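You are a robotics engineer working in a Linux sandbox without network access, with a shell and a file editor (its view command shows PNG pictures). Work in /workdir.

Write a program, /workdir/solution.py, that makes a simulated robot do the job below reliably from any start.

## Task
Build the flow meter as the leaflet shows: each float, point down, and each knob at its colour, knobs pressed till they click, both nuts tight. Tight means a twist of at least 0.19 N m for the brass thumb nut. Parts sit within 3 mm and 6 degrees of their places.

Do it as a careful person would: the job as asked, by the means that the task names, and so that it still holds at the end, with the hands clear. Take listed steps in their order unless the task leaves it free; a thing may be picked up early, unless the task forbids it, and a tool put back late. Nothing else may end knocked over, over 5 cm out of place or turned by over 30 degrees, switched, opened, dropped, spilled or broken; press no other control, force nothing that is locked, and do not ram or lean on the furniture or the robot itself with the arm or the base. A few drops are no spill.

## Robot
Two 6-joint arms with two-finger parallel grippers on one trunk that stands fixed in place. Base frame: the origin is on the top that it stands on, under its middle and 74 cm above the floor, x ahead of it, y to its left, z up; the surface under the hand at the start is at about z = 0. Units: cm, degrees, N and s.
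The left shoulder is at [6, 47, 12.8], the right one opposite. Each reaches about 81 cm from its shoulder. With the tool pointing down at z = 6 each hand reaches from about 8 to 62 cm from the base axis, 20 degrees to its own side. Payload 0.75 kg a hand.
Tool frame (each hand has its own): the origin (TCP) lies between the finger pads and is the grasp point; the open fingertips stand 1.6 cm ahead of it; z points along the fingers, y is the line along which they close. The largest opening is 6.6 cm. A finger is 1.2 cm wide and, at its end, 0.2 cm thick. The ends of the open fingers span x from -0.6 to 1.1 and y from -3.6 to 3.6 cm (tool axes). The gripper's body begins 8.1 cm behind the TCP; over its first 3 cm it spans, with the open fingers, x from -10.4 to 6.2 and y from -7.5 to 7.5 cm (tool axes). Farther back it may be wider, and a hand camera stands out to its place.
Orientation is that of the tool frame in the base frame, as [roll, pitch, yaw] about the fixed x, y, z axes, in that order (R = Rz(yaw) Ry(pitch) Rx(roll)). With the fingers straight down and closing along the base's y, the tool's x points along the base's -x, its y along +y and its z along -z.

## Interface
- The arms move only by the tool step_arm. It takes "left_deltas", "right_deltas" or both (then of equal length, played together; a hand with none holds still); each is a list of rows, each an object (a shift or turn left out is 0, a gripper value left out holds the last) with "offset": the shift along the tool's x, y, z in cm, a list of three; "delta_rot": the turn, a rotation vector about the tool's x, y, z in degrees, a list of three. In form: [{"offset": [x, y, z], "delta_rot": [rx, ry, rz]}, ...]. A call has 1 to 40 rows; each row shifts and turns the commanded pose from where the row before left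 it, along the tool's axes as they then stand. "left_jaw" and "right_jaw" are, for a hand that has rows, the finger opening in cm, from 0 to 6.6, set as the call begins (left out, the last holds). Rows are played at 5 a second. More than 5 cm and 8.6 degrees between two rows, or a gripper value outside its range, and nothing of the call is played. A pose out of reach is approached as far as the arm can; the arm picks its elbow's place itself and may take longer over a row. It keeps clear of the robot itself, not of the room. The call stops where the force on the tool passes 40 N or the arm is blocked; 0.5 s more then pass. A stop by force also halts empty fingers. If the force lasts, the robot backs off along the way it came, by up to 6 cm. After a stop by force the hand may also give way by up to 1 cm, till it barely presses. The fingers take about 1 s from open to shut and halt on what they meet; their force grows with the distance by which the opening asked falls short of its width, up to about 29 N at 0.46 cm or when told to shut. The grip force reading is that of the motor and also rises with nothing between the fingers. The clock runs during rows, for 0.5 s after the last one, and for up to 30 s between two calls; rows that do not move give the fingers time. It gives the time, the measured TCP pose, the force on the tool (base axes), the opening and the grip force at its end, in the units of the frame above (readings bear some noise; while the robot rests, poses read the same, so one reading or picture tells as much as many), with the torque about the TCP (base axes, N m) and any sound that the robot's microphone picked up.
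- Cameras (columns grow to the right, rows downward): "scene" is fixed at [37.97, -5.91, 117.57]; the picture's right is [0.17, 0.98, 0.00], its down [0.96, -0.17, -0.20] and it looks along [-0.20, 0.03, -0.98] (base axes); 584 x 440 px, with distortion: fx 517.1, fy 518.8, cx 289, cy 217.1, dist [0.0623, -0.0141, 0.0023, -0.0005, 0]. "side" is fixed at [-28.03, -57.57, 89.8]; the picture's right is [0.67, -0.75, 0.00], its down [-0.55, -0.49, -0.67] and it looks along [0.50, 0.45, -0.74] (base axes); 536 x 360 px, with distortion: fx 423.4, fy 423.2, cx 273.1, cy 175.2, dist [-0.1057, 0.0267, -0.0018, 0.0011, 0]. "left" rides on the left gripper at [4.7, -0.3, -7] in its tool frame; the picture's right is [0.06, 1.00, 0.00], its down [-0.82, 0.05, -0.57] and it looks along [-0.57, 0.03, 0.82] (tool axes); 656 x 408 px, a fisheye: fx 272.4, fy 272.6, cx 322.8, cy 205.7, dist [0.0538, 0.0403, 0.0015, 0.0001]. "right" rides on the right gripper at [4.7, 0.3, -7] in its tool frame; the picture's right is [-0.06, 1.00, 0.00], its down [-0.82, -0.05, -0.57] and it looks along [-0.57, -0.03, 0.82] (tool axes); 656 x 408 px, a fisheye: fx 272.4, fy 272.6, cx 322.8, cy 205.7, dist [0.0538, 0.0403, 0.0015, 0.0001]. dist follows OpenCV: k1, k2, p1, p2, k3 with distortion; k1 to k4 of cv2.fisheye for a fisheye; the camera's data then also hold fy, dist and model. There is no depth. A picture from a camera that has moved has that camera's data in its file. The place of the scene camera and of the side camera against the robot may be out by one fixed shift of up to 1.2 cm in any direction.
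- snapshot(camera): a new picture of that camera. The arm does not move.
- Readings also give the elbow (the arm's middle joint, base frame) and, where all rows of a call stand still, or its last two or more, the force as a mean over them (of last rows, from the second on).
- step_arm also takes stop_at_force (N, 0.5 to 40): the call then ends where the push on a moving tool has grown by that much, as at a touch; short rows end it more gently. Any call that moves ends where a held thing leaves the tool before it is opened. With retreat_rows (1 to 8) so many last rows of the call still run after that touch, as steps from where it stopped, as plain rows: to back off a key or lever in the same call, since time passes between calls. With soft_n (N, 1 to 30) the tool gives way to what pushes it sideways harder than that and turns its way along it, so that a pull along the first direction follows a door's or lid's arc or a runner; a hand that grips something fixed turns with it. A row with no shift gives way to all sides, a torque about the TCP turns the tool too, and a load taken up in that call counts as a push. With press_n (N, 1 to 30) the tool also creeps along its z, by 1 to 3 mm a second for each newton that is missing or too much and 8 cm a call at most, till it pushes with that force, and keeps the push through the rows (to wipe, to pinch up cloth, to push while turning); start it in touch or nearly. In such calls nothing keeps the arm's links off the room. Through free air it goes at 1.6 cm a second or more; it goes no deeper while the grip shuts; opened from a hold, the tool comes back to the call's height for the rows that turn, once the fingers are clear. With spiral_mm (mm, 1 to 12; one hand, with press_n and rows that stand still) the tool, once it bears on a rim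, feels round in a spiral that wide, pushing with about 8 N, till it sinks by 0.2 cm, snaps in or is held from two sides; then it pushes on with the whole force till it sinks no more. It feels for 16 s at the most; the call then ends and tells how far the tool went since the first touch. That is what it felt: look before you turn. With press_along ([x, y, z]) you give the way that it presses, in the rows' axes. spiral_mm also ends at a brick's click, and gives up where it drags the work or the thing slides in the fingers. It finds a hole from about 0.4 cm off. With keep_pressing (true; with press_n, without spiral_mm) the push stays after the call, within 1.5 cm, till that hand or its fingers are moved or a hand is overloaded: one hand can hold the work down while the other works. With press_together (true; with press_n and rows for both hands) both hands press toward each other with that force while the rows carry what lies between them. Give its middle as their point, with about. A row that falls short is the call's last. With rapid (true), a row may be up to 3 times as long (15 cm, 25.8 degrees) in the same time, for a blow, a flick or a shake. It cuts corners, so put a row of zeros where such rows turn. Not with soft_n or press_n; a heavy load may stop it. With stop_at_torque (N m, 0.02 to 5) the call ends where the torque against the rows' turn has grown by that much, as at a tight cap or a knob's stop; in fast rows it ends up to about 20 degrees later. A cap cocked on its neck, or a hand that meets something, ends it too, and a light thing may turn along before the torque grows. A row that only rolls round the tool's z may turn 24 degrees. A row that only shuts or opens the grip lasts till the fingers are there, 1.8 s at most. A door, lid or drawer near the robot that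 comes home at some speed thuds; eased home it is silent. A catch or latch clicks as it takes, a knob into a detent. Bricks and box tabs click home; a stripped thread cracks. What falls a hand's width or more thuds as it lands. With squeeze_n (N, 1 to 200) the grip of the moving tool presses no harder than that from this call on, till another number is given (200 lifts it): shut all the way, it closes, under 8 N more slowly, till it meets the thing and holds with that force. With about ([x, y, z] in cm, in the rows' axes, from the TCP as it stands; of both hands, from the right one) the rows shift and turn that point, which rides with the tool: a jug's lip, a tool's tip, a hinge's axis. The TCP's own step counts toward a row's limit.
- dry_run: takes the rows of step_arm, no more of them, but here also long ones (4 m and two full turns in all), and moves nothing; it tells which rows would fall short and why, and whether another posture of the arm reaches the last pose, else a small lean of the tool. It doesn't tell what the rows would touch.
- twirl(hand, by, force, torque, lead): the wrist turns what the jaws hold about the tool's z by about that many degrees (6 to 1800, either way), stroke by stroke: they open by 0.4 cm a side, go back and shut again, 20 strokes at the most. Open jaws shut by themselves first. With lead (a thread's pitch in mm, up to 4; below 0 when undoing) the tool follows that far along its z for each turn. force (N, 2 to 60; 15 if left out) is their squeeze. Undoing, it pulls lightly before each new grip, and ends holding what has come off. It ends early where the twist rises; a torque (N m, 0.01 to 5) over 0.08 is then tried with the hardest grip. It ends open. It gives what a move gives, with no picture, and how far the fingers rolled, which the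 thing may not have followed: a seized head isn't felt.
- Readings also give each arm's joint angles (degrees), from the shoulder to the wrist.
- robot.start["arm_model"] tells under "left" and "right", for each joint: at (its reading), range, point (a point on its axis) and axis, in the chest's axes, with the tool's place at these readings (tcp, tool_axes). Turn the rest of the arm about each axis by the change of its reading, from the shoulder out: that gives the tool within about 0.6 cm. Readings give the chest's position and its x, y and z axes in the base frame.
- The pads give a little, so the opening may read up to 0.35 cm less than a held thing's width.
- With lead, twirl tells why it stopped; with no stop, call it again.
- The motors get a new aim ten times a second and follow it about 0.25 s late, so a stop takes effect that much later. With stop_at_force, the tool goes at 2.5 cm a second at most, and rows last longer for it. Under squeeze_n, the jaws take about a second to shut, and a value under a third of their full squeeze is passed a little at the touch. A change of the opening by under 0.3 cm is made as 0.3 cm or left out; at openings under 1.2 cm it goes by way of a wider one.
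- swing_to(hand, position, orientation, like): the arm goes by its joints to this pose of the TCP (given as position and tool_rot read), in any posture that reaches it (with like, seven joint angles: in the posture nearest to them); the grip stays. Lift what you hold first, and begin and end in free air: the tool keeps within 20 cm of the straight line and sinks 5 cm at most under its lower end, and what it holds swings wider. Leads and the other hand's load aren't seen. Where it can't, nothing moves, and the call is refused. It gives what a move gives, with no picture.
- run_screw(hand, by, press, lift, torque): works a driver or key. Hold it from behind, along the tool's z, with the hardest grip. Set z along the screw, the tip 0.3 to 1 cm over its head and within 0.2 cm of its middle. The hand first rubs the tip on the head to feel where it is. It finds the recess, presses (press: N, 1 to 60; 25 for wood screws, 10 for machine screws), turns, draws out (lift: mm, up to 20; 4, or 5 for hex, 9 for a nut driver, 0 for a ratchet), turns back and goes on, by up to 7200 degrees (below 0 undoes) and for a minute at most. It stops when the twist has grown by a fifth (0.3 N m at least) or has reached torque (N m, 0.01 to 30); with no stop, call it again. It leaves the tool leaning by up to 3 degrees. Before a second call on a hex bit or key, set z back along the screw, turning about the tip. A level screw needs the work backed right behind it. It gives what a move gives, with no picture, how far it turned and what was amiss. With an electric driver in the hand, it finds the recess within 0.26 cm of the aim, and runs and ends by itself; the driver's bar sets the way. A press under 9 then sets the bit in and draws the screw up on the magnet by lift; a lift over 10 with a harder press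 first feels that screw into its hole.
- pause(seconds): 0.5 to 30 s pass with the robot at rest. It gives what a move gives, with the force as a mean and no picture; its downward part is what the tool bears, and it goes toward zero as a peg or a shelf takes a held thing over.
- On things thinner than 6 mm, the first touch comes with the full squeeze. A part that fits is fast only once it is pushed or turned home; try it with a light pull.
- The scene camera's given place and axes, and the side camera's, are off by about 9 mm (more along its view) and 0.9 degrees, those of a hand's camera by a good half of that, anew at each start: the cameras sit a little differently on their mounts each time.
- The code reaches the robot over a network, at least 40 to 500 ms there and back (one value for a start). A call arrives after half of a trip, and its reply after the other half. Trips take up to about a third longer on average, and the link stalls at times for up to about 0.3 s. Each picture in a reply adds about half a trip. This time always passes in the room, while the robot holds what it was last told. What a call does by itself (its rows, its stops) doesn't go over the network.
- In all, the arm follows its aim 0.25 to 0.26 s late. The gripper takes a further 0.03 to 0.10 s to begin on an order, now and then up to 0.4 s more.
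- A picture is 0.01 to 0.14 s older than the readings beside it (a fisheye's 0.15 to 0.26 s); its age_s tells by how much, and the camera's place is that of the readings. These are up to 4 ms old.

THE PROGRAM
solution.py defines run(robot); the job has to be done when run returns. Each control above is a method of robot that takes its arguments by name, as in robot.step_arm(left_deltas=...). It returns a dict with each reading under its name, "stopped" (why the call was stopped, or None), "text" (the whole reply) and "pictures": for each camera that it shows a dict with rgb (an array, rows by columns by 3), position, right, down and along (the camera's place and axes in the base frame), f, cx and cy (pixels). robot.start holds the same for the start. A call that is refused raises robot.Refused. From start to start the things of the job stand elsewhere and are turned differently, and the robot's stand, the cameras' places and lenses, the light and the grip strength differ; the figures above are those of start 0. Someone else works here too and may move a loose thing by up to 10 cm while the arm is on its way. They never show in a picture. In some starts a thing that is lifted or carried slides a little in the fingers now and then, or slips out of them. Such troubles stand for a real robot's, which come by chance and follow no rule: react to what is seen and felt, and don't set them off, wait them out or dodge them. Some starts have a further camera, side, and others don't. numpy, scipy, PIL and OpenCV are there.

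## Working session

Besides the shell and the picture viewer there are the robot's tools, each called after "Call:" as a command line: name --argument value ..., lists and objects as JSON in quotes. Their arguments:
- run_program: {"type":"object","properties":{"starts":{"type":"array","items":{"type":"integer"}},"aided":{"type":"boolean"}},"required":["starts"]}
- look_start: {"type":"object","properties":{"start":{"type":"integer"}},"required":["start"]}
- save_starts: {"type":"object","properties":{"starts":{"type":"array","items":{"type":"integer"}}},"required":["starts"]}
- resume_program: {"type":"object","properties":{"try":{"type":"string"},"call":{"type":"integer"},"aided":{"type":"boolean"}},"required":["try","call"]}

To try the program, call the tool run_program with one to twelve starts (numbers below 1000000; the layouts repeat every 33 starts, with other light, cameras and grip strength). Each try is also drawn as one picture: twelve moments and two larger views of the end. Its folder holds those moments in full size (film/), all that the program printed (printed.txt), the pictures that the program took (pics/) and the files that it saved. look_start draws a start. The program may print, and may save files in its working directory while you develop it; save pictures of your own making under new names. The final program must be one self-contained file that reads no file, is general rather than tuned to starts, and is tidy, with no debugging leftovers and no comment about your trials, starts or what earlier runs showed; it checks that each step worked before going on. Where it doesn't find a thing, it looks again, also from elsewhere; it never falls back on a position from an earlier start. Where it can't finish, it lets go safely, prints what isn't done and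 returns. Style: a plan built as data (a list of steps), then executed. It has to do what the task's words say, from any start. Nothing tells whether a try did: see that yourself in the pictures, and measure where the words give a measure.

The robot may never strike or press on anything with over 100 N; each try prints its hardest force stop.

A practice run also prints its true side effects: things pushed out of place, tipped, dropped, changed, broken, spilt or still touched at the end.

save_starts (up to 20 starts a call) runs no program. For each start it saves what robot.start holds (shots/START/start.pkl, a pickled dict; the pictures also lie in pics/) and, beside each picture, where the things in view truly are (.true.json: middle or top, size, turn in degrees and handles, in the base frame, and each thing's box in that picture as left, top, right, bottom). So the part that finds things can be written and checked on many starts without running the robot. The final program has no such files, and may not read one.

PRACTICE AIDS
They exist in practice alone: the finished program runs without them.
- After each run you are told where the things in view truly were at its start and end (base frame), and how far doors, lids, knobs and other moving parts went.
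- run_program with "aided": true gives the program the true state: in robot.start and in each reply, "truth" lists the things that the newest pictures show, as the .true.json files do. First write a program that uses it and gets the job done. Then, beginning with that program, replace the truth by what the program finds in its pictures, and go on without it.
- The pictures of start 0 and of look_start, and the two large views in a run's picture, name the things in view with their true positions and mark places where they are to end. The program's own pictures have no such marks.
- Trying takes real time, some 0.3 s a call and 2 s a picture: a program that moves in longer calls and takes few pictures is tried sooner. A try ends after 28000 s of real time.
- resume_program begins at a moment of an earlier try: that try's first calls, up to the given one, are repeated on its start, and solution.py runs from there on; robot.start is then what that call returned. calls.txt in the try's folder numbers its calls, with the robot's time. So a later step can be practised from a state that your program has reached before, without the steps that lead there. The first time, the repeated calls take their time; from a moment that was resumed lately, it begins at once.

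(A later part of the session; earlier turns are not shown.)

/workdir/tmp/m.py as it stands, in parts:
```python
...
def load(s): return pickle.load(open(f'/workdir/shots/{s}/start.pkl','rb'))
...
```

```bash
cd /workdir; ls tmp runs runs/*; cat tmp/b3.py; echo -----; cat tmp/k1.py; echo ------; cat tmp/f1.py; echo -----; cat tmp/mont.py
```

```text
runs:
003_start31
004_start0
005_start0
006_start0
007_start0
007_start1
007_start2
007_start3

runs/003_start31:
pics

runs/004_start0:
calls.txt
film
film.png
pics
printed.txt
solution.py

runs/005_start0:
calls.txt
film
film.png
log.pkl
pics
printed.txt
solution.py

runs/006_start0:
calls.txt
film
film.png
log.pkl
pics
printed.txt
solution.py

runs/007_start0:
calls.txt
film
film.png
log.pkl
pics
printed.txt
solution.py

runs/007_start1:
calls.txt
film
film.png
log.pkl
pics
printed.txt
solution.py

runs/007_start2:
calls.txt
film
film.png
log.pkl
pics
printed.txt
solution.py

runs/007_start3:
calls.txt
film
film.png
log.pkl
pics
printed.txt
solution.py

tmp:
Ms.pkl
a.png
all0.png
all1.png
all2.png
allt.pkl
b.png
b1.py
b2.py
b3.py
b4.py
bases.pkl
c1.py
d1.py
d2.py
d3.py
f1.py
g.py
init.pkl
k1.py
m.py
mont.py
s0_left.png
s0_right.png
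s0_scene.png
s0_side.png
t.py
import sys; sys.path.insert(0,'/workdir')
from lib1 import *
st,log=pickle.load(open('runs/005_start0/log.pkl','rb'))
pics=[l for l in log if l[0]=='pic'][:48]
init=pickle.load(open('tmp/init.pkl','rb'))
names='fx fz fo fi ro hole fbx fby rb0 rb1 rby px0 py pz px1 s0 s1'.split()
m0=np.array([4.2,1.0,1.477,1.1,1.42,1.05,6.19,7.156,2.0,2.79,9.77,6.7,11.7,3.4,3.0,1.46,2.01])
def model(m):
    fx,fz,fo,fi,ro,hole,fbx,fby,rb0,rb1,rby,px0,py,pz,px1,s0,s1=m; E=[]
    for n,y in zip(CH,(4.6,0,-4.6)):
        E+=[circle([-fx,y,-fz],fo,CH[n]),circle([-fx,y,-fz],fi,-CH[n]),circle([0,y,0],ro,CH[n])]
    E+=[line([-fbx,-6.8,-fz],[-fbx,6.8,-fz],[-1,0,0],LUM,20),line([-rb0,-9.3,0],[-rb0,9.3,0],[-1,0,0],LUM,20),line([rb1,-9.3,0],[rb1,9.3,0],[1,0,0],LUM,20),
        line([-px0,-10.5,-pz],[-px0,10.5,-pz],[-1,0,0],np.array([0,-1,.5]),20),line([s1,-6.8,0],[s1,6.8,0],[-1,0,0],LUM,14),line([s0,-6.8,0],[s0,6.8,0],[1,0,0],LUM,14)]
    for s in(1,-1):
        E+=[line([-5.9,s*fby,-fz],[-2.6,s*fby,-fz],[0,s,0],LUM,8),line([-1.7,s*rby,0],[2.4,s*rby,0],[0,s,0],LUM,8),line([-6.3,s*py,-pz],[-2,s*py,-pz],[0,s,0],np.array([0,-1,.5]),8)]
    return np.vstack(E)
def fit(p,M,E,reaches=(5,3,2,1.5,1.5)):
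    for reach in reaches:
        q,n,b=measure(p,M,E,reach); w0=np.clip((b-4)/10,0,1)
        for it in range(4):
            f=lambda x:((proj(p,ap(M@dT(x),E[:,:3]))-q)*n).sum(1)
            r=f(np.zeros(6)); J=np.array([(f(np.eye(6)[i]*1e-3)-r)/1e-3 for i in range(6)]).T
            w=w0/(1+(r/(0.25*reach))**2)**2; M=M@dT(-np.linalg.solve(J.T@(J*w[:,None])+1e-3*np.eye(6),J.T@(w*r)))
    return M,q,n,w,r
Ms={}
for k,C in init.items(): C=C.copy(); C[:3,3]*=4.6/4.4; Ms[k]=inv(C)
for k in range(48):
    if k not in Ms and k not in (21,22,23,45,46,47):
        j=1 if k<24 else 25
        C=camT(pics[k][2]); Cj=camT(pics[j][2])
        Ms[k]=inv(inv(Ms[j])@inv(Cj)@C)
        Ms[k]=fit(pics[k][2],Ms[k],model(m0)[:216],(12,8,5,3))[0]
m=m0.copy()
for rnd in range(5):
    D={}
    for k in sorted(Ms):
        Ms[k],q,n,w,r=fit(pics[k][2],Ms[k],model(m)); 
        if w.sum()>110: D[k]=(q,n,w)
        if rnd==3: print(k,int(w.sum()),round(float(np.sqrt((w*r*r).sum()/w.sum())),2),end='; ')
    H=np.eye(len(m))*1e-2; g=np.zeros(len(m))
    for k,(q,n,w) in D.items():
        f=lambda x:((proj(pics[k][2],ap(Ms[k]@dT(x[:6]),model(m+x[6:])[:,:3]))-q)*n).sum(1)*np.sqrt(w)
        N=6+len(m); r=f(np.zeros(N)); J=np.array([(f(np.eye(N)[i]*1e-3)-r)/1e-3 for i in range(N)]).T
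        Q=np.eye(len(r))-J[:,:6]@np.linalg.pinv(J[:,:6]); B=Q@J[:,6:]; H+=B.T@B; g+=B.T@r
    m=m-np.linalg.solve(H,g); print(dict(zip(names,m.round(3).tolist())))
pickle.dump({k:Ms[k] for k in D},open('tmp/Ms.pkl','wb'))
cv2.imwrite('tmp/a.png',np.vstack([np.hstack([draw(pics[k][2],Ms[k],model(m),1.4) for k in ks]) for ks in((6,17),(18,33))]))
-----
import sys; sys.path.insert(0,'/workdir')
from lib1 import *
np.set_printoptions(precision=2,suppress=True,linewidth=200)
st,log=pickle.load(open('runs/005_start0/log.pkl','rb'))
pics=[l for l in log if l[0]=='pic'][:48]
Ms=pickle.load(open('tmp/Ms.pkl','rb'))
def tau(K,q):
    M,P,A=K.fk(q,True)
    pts=[(P[1]+P[2])/2,(P[2]+P[3])/2,(P[3]+P[4])/2,(P[4]+P[5])/2,ap(M,[-1.5,0,-11])]; ms=[.8,.8,.3,.1,.6]; own=[1,2,3,4,5]
    return np.array([sum(m*A[j]@np.cross(p-P[j],[0,0,-9.81])/100 for p,m,o in zip(pts,ms,own) if o>=j) for j in range(6)])
D={}
for h in('left','right'):
    K=Kin(st,h); ks=[k for k in Ms if pics[k][1]==h]
    Xs=[inv(pose(pics[k][3],h))@camT(pics[k][2]) for k in ks]
    X=T(np.mean([x[:3,3] for x in Xs],0),Rot.from_matrix([x[:3,:3] for x in Xs]).mean().as_matrix()); print(X[:3,3],np.std([x[:3,3] for x in Xs],0),np.std([logr(X[:3,:3].T@x[:3,:3]) for x in Xs],0))
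    Q={k:K.ik(camT(pics[k][2])@inv(X),np.array(pics[k][3][h+'_joint angles'])[J6]) for k in range(48) if pics[k][1]==h}
    D[h]=(K,X,ks,Q,{k:tau(K,Q[k]) for k in ks})
def res(x,use,show=False):
    B=T([x[0],x[1],x[3]],rv([0,0,x[2]])); out=[]
    for i,h in enumerate(D):
        K,X,ks,Q,ta=D[h]; y=x[4+24*i:28+24*i]
        for k in ks:
            s=np.sign(Q[k]-Q.get(k-1,K.q0))
            C=K.fk(Q[k]+y[:6]+use[0]*y[12:18]*ta[k]+use[1]*y[18:24]*s)@X@dT(y[6:12])
            E=inv(B)@C@Ms[k]; e=np.r_[E[:3,3],logr(E[:3,:3])]; out.append(e/[.03,.03,.03,.15,.15,.1])
            if show: print(k,e,Q[k].round(),ta[k][1:5].round(1))
        out.append(y/np.r_[[3]*6,[.4]*3,[.5]*3,[1]*6,[1]*6])
        if show: print(h,y.reshape(4,6))
    out.append([(x[3]-3.7)/.1]); return np.concatenate(out)
for use in((0,0),(1,0),(1,1)):
    s=least_squares(res,np.r_[31,0,0,3.6,np.zeros(48)],args=(use,),loss='soft_l1'); print(use,s.cost,s.x[:4])
res(s.x,use,True)
------
import sys,time; sys.path.insert(0,'/workdir')
from lib1 import *
hue={'red':(0.9,-0.12),'yellow':(0.18,-1.05),'blue':(-0.47,0.51)}
def logc(rgb):
    l=np.log(rgb.astype(np.float32)+4); return np.stack([l[...,0]-l[...,1],l[...,2]-l[...,1],l[...,1]],-1)
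def ortho(p,C,img,z,xs,ys):
    P=np.stack(np.meshgrid(xs,ys,[z],indexing='ij'),-1)[:,:,0]; Pc=ap(inv(C),P); uv=proj(p,Pc).astype(np.float32)
    uv[Pc[...,2]/np.linalg.norm(Pc,axis=-1)<(0.2 if p['model']=='fisheye' else 0.7)]=-10
    return cv2.remap(img,uv[...,0],uv[...,1],cv2.INTER_LINEAR)
def mat(p,C):
    S=ortho(p,C,logc(cv2.GaussianBlur(p['rgb'],(0,0),1.)),0,np.arange(0,48.),np.arange(-55,55.)).reshape(-1,3); S=S[S[:,2]>np.log(45)]
    g=-S[:,0]-S[:,1]; return np.median(S[g>np.percentile(g,50)],0)
def find(p):
    C=camT(p); L=logc(cv2.GaussianBlur(p['rgb'],(0,0),0.6)); m=mat(p,C); a=L[...,0]-m[0]-.17; b=L[...,1]-m[1]-.12
    S=[]
    for h in hue.values():
        n=np.hypot(*h); S.append(np.clip((a*h[0]+b*h[1]-1.0*np.abs(a*h[1]-b*h[0]))/n**2,0,.35)*(L[...,2]>m[2]-1.2))
    S=np.stack(S,-1).astype(np.float32); xs=np.arange(0,55,.25); ys=np.arange(-40,40,.25)
    r=np.hypot(*np.meshgrid(*[np.arange(-9,10)*.25]*2)); k=np.exp(-((r-1.3)/.25)**2); k/=k.sum(); k2=1.*(r>1.9)*(r<2.3); k-=k2/k2.sum()
    R=[np.sqrt(np.clip(cv2.filter2D(ortho(p,C,S,z,xs,ys),-1,k),0,.2)) for z in(3.6,2.6)]
    best=(0,)
    for yaw in range(-180,180,3):
        tot=0
        for row,x in enumerate((0,-4.2)):
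            for c,y in enumerate((4.6,0,-4.6)):
                d=rv([0,0,yaw])@[x,y,0]*4; tot=tot+np.roll(R[row][...,c],(-round(d[0]),-round(d[1])),(0,1))
        i,j=np.unravel_index(tot.argmax(),tot.shape)
        if tot[i,j]>best[0]: best=(round(float(tot[i,j]),2),float(xs[i]),float(ys[j]),yaw)
    return best
if __name__=='__main__':
  B={}
  for s in range(33):
    d=pickle.load(open(f'shots/{s}/start.pkl','rb'))
    r=[find(p) for p in d['pictures'].values()]; print(s,*r); 
    g=[x for x in r if x[0]>0.8*max(r)[0]]; B[s]=np.mean(g,0)[1:]
  pickle.dump(B,open('tmp/bases.pkl','wb'))
-----
import cv2, sys, numpy as np
# usage: mont.py out cols scale files...
out=sys.argv[1]; cols=int(sys.argv[2]); sc=float(sys.argv[3]); fs=sys.argv[4:]
ims=[]
for f in fs:
    crop=None
    if ':' in f:
        f,c=f.split(':'); crop=list(map(int,c.split(',')))
    im=cv2.imread(f)
    if crop: im=im[crop[1]:crop[3],crop[0]:crop[2]]
    im=cv2.resize(im,None,fx=sc,fy=sc,interpolation=cv2.INTER_CUBIC if sc>1 else cv2.INTER_AREA)
    cv2.putText(im,f.split('/')[-1][:-4],(3,14),0,0.5,(0,255,255),1)
    ims.append(im)
H=max(i.shape[0] for i in ims); W=max(i.shape[1] for i in ims)
ims=[cv2.copyMakeBorder(i,0,H-i.shape[0],0,W-i.shape[1],0) for i in ims]
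while len(ims)%cols: ims.append(np.zeros_like(ims[0]))
cv2.imwrite(out,np.vstack([np.hstack(ims[i:i+cols]) for i in range(0,len(ims),cols)]))
```

View /workdir/start0/pics/000_scene.png

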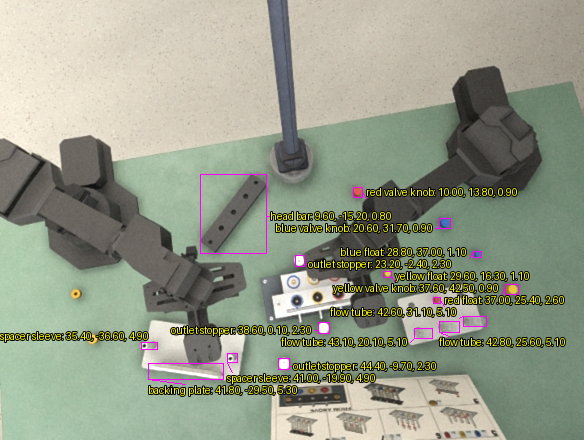

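```bash
cd /workdir; ls runs/006_start0/pics | head -80; cat runs/006_start0/solution.py; ls shots/0 shots/0/pics; python3 -c "
import pickle
t=pickle.load(open('tmp/allt.pkl','rb'))
print(type(t)); 
for x in (t[0].values() if isinstance(t[0],dict) else t[0]): print(x)"
```

```text
000_left.json
000_left.png
000_right.json
000_right.png
000_scene.json
000_scene.png
000_side.json
000_side.png
065_left.json
065_left.png
068_left.json
068_left.png
070_left.json
070_left.png
072_left.json
072_left.png
075_left.json
075_left.png
077_left.json
077_left.png
080_left.json
080_left.png
139_right.json
139_right.png
141_right.json
141_right.png
143_right.json
143_right.png
145_right.json
145_right.png
148_right.json
148_right.png
150_right.json
150_right.png
152_right.json
152_right.png
154_left.json
154_left.png
156_left.json
156_left.png
159_left.json
159_left.png
161_left.json
161_left.png
163_left.json
163_left.png
165_left.json
165_left.png
168_left.json
168_left.png
170_left.json
170_left.png
172_left.json
172_left.png
174_left.json
174_left.png
176_left.json
176_left.png
178_right.json
178_right.png
180_right.json
180_right.png
183_right.json
183_right.png
185_right.json
185_right.png
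187_right.json
187_right.png
189_right.json
189_right.png
192_right.json
192_right.png
194_right.json
194_right.png
196_right.json
196_right.png
198_right.json
198_right.png
200_right.json
200_right.png
import sys; sys.path.insert(0,'/workdir')
from lib0 import *
def run(robot):
    g=Rig(robot); rng=np.random.default_rng(1)
    g.go('right',tool([25,-40,24]))
    g.go('left',tool([22,28,24]))
    for h,sg in (('left',1),('right',-1)):
        K=Kin(robot.start,h)
        for base in (tool([22,4*sg,18.5]),tool([20,24*sg,16],-30*sg)):
            g.go(h,base); q=K.ik(base,K.q0)
            for i in range(22):
                q=q+rng.normal(size=6)*[.5,.5,.8,1,1,1]
                g.go(h,K.fk(q),step=0.4,wait=3)
        g.go(h,tool([30,42*sg,20],0,25))
        for j in (6.6,5,3.5,2,1,0,6.6):
            g.go(h,g.cmd[h],wait=6,**{h+'_jaw':j}); g.snap(h)
    for p,yaw,pit in (([40,26,17],0,10),([36,26,16],0,0),([42,20,16],-60,0),([42,30,16],60,0),([33,26,17],0,-10)):
        g.go('left',tool(p,yaw,pit)); g.snap('left')
    for p,yaw,pit in (([20,31,17],0,0),([19,31.7,6],0,0),([17,31.7,4],0,-35),([25,37,6],0,0),([25.5,37,4],0,-35),([22,35,20],0,0)):
        g.go('left',tool(p,yaw,pit)); g.snap('left')
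    for p,yaw,pit in (([40,-28,17],0,10),([34,-28,17],0,0),([40,-22,17],60,0),([40,-34,17],-60,0),([31,-28,17],0,-10),([38,-30,17],110,0),([22,-20,20],0,0),([14,-18,12],40,0),([16,-15,10],0,0),([20,-10,18],0,0),([20,-2.4,8],0,-10),([19,-2.4,6],0,-35),([22,-20,20],0,0),([26,-47,20],0,0),([24,-47,7],0,0),([30,-47,4],0,-35),([25,-40,22],0,0)):
        g.go('right',tool(p,yaw,pit)); g.snap('right')
    g.save()
shots/0:
pics
start.pkl

shots/0/pics:
000_left.json
000_left.png
000_left.true.json
000_right.json
000_right.png
000_right.true.json
000_scene.json
000_scene.png
000_scene.true.json
000_side.json
000_side.png
000_side.true.json
<class 'dict'>
{'name': 'flow tube', 'centre': [42.6, 31.1, 5.1], 'size': [2.0, 2.0, 9.0], 'yaw': -87.0, 'tilt': 0, 'foot_top_z': [0.6, 9.6]}
{'name': 'red float', 'centre': [37.0, 25.4, 2.6], 'size': [1.3, 1.3, 2.2], 'yaw': -87.0, 'tilt': 0, 'foot_top_z': [1.5, 3.7], 'box': [462, 157, 475, 171]}
{'name': 'outlet stopper', 'centre': [44.4, -9.7, 2.3], 'size': [2.3, 2.3, 4.6], 'yaw': -124.0, 'tilt': 0, 'foot_top_z': [0.0, 4.6]}
{'name': 'flow tube', 'centre': [42.8, 25.6, 5.1], 'size': [2.0, 2.0, 9.0], 'yaw': -87.0, 'tilt': 0, 'foot_top_z': [0.6, 9.6]}
{'name': 'yellow float', 'centre': [29.6, 16.3, 1.1], 'size': [1.3, 1.3, 2.2], 'yaw': 28.0, 'tilt': 0, 'foot_top_z': [0.0, 2.2], 'box': [411, 90, 426, 104]}
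{'name': 'outlet stopper', 'centre': [38.6, 0.1, 2.3], 'size': [2.3, 2.3, 4.6], 'yaw': 101.0, 'tilt': 0, 'foot_top_z': [0.0, 4.6], 'box': [274, 140, 292, 163]}
{'name': 'flow tube', 'centre': [43.1, 20.1, 5.1], 'size': [2.0, 2.0, 9.0], 'yaw': -87.0, 'tilt': 0, 'foot_top_z': [0.6, 9.6], 'box': [413, 192, 431, 233]}
{'name': 'blue float', 'centre': [28.8, 37.0, 1.1], 'size': [1.3, 1.3, 2.2], 'yaw': -122.0, 'tilt': 0, 'foot_top_z': [0.0, 2.2], 'box': [540, 114, 555, 128]}
{'name': 'outlet stopper', 'centre': [23.2, -2.4, 2.3], 'size': [2.3, 2.3, 4.6], 'yaw': 104.0, 'tilt': 0, 'foot_top_z': [0.0, 4.6], 'box': [253, 11, 278, 35]}
{'name': 'spacer sleeve', 'centre': [41.0, -19.9, 4.9], 'size': [1.3, 1.3, 8.5], 'yaw': -109.0, 'tilt': 0, 'foot_top_z': [0.6, 9.1], 'box': [116, 155, 151, 190]}
{'name': 'spacer sleeve', 'centre': [35.4, -36.6, 4.9], 'size': [1.3, 1.3, 8.5], 'yaw': -109.0, 'tilt': 0, 'foot_top_z': [0.6, 9.1], 'box': [11, 119, 56, 149]}
{'name': 'backing plate', 'centre': [41.8, -29.5, 5.3], 'size': [14.0, 0.4, 9.4], 'yaw': -109.0, 'tilt': 0, 'foot_top_z': [0.6, 10.0], 'box': [25, 139, 138, 202]}
{'name': 'head bar', 'centre': [9.6, -15.2, 0.8], 'size': [19.6, 4.4, 1.6], 'yaw': 134.0, 'tilt': 0, 'foot_top_z': [0.0, 1.6], 'box': [77, -139, 223, -4]}
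{'name': 'red valve knob', 'centre': [10.0, 13.8, 0.9], 'size': [2.0, 2.0, 1.8], 'yaw': 45.0, 'tilt': 0, 'foot_top_z': [0.0, 1.8], 'box': [415, -96, 449, -66]}
{'name': 'yellow valve knob', 'centre': [37.6, 42.5, 0.9], 'size': [2.0, 2.0, 1.8], 'yaw': -62.0, 'tilt': 0, 'foot_top_z': [0.0, 1.8], 'box': [537, 168, 553, 184]}
{'name': 'blue valve knob', 'centre': [20.6, 31.7, 0.9], 'size': [2.0, 2.0, 1.8], 'yaw': 165.0, 'tilt': 0, 'foot_top_z': [0.0, 1.8], 'box': [528, 42, 553, 65]}
```

```bash
cd /workdir; P=runs/006_start0/pics; python3 tmp/mont.py tmp/a.png 2 1.3 $P/154_left.png $P/156_left.png $P/159_left.png $P/163_left.png; python3 tmp/mont.py tmp/b.png 2 1.3 $P/165_left.png $P/168_left.png $P/170_left.png $P/174_left.png; python3 tmp/mont.py tmp/c.png 2 1.3 $P/178_right.png $P/180_right.png $P/183_right.png $P/189_right.png; python3 tmp/mont.py tmp/d.png 2 1.3 $P/192_right.png $P/194_right.png $P/196_right.png $P/200_right.png; ls $P | tail -22
```

```text
192_right.json
192_right.png
194_right.json
194_right.png
196_right.json
196_right.png
198_right.json
198_right.png
200_right.json
200_right.png
202_right.json
202_right.png
204_right.json
204_right.png
207_right.json
207_right.png
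209_right.json
209_right.png
211_right.json
211_right.png
213_right.json
213_right.png
```

View /workdir/tmp/a.png

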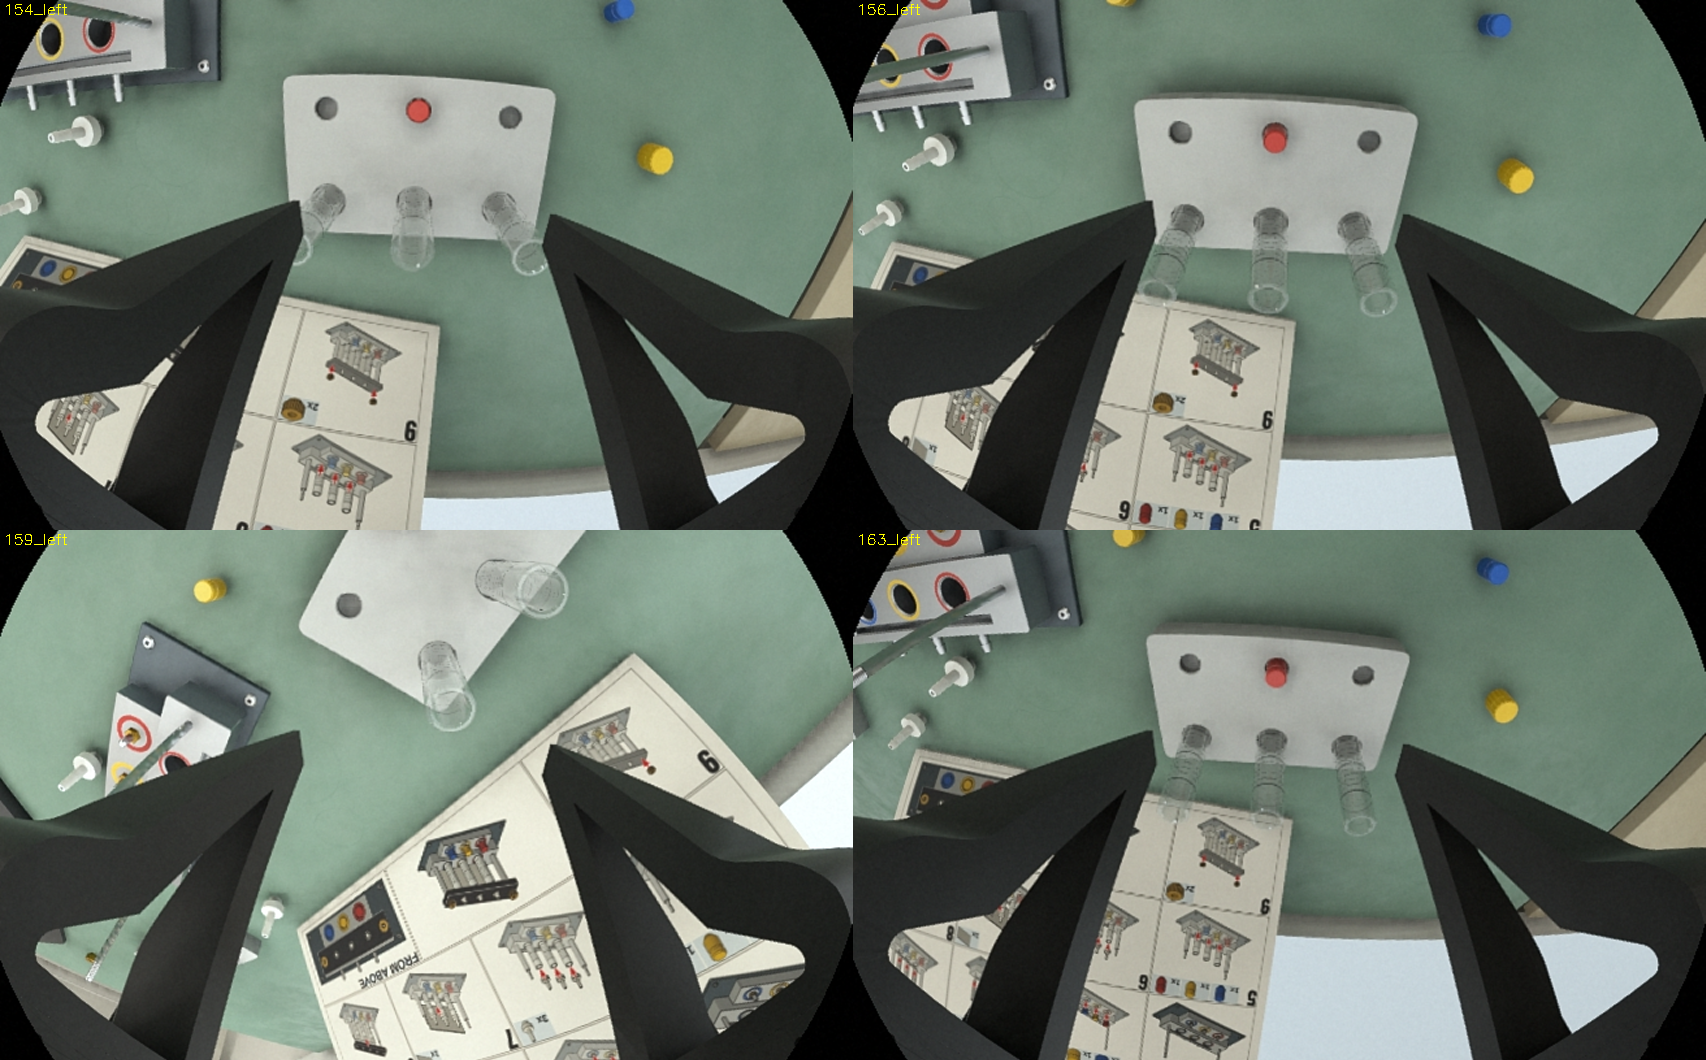

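View /workdir/tmp/b.png

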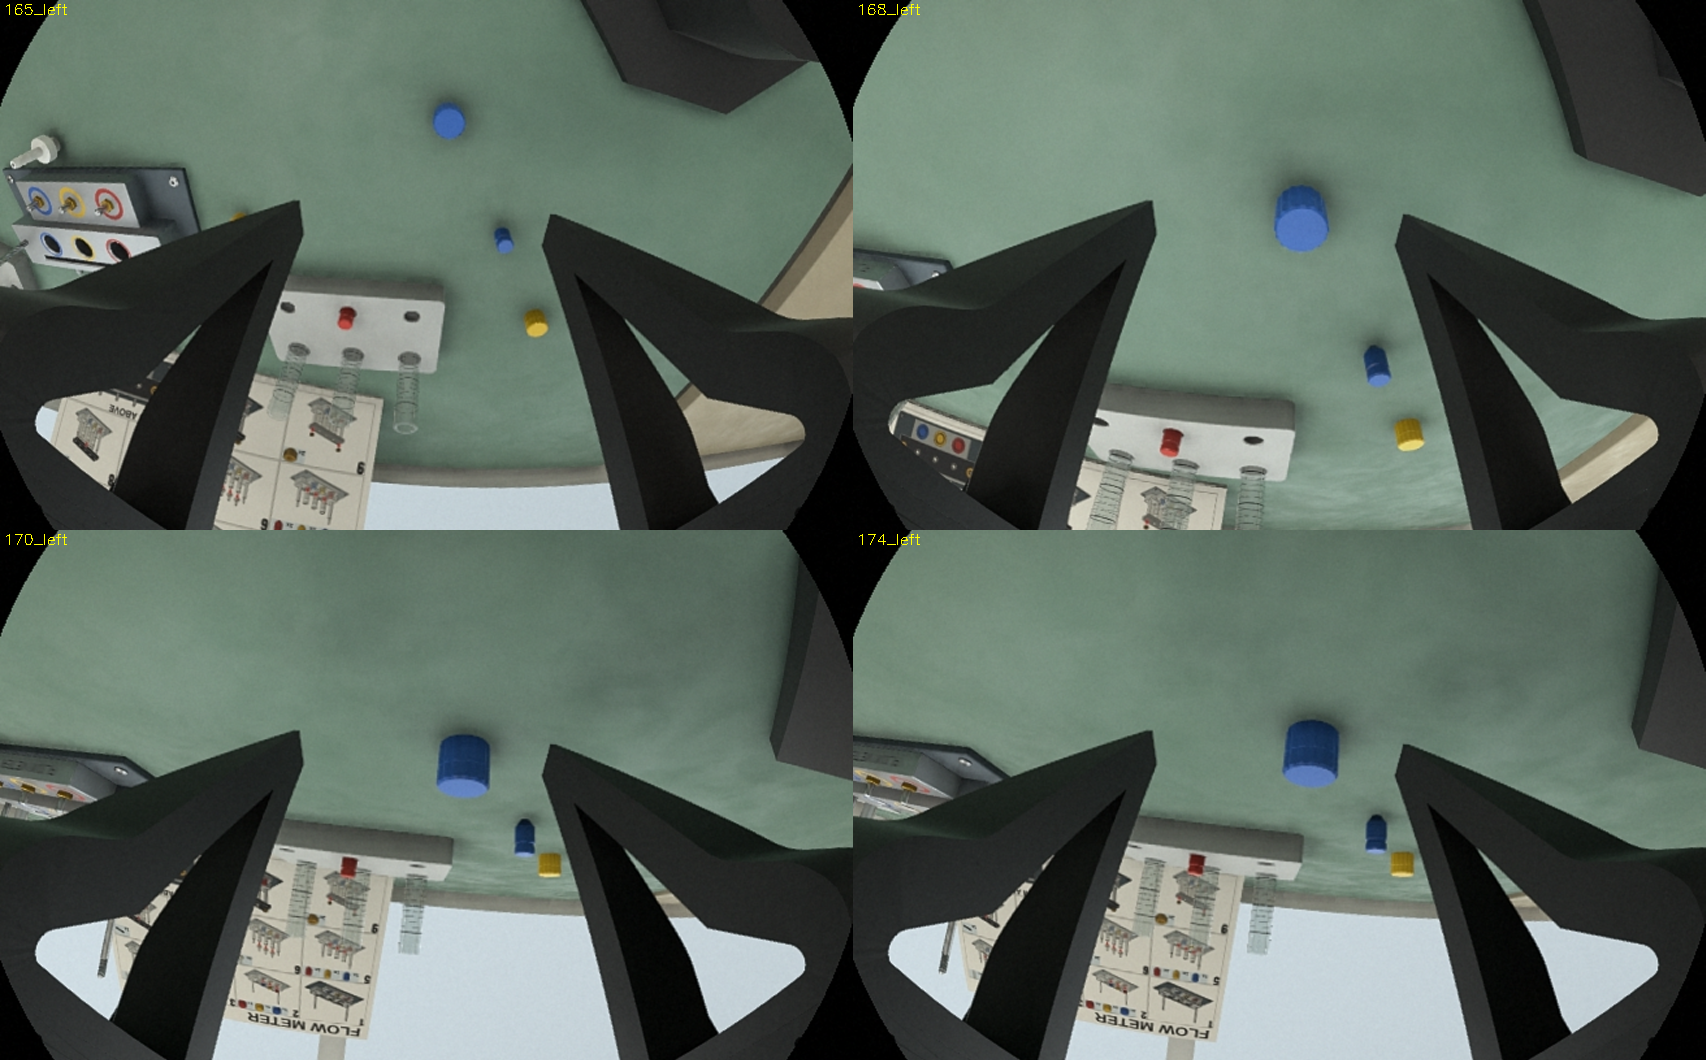

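View /workdir/tmp/c.png

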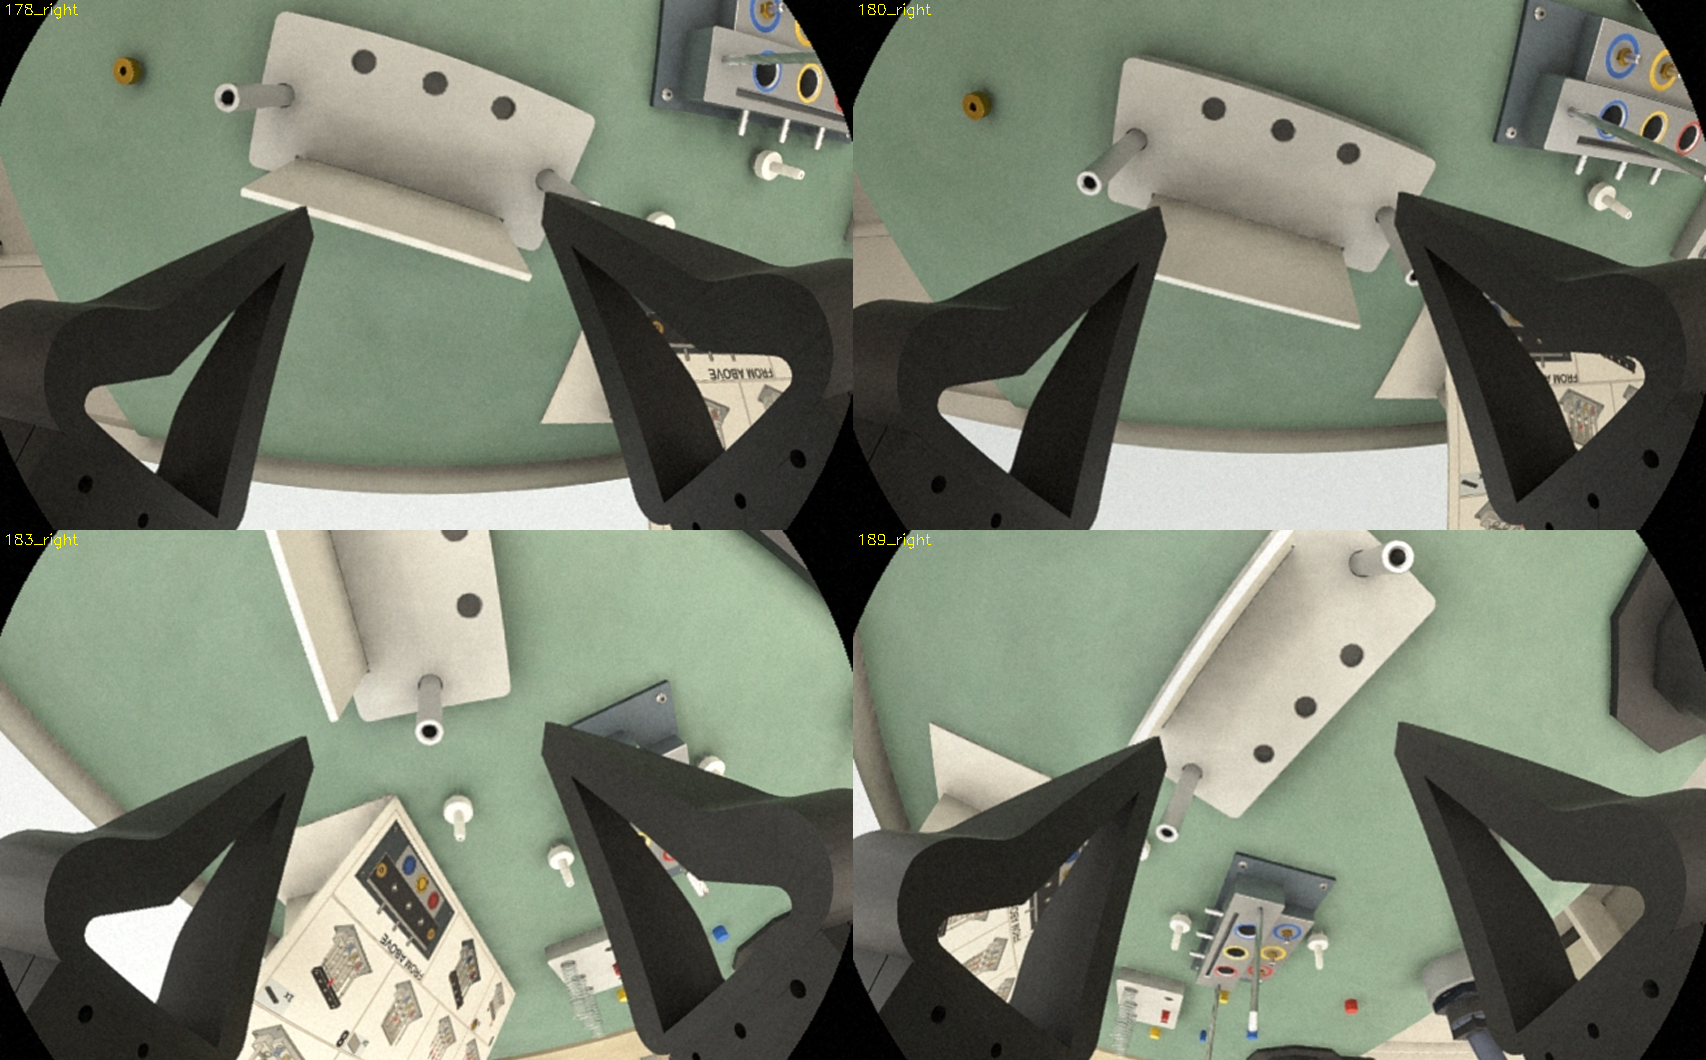

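```bash
cd /workdir; P=runs/006_start0/pics; python3 tmp/mont.py tmp/d.png 2 1.3 $P/192_right.png $P/194_right.png $P/196_right.png $P/200_right.png; python3 tmp/mont.py tmp/e.png 2 1.3 $P/202_right.png $P/207_right.png $P/209_right.png $P/211_right.png
```

```text
(no output)
```

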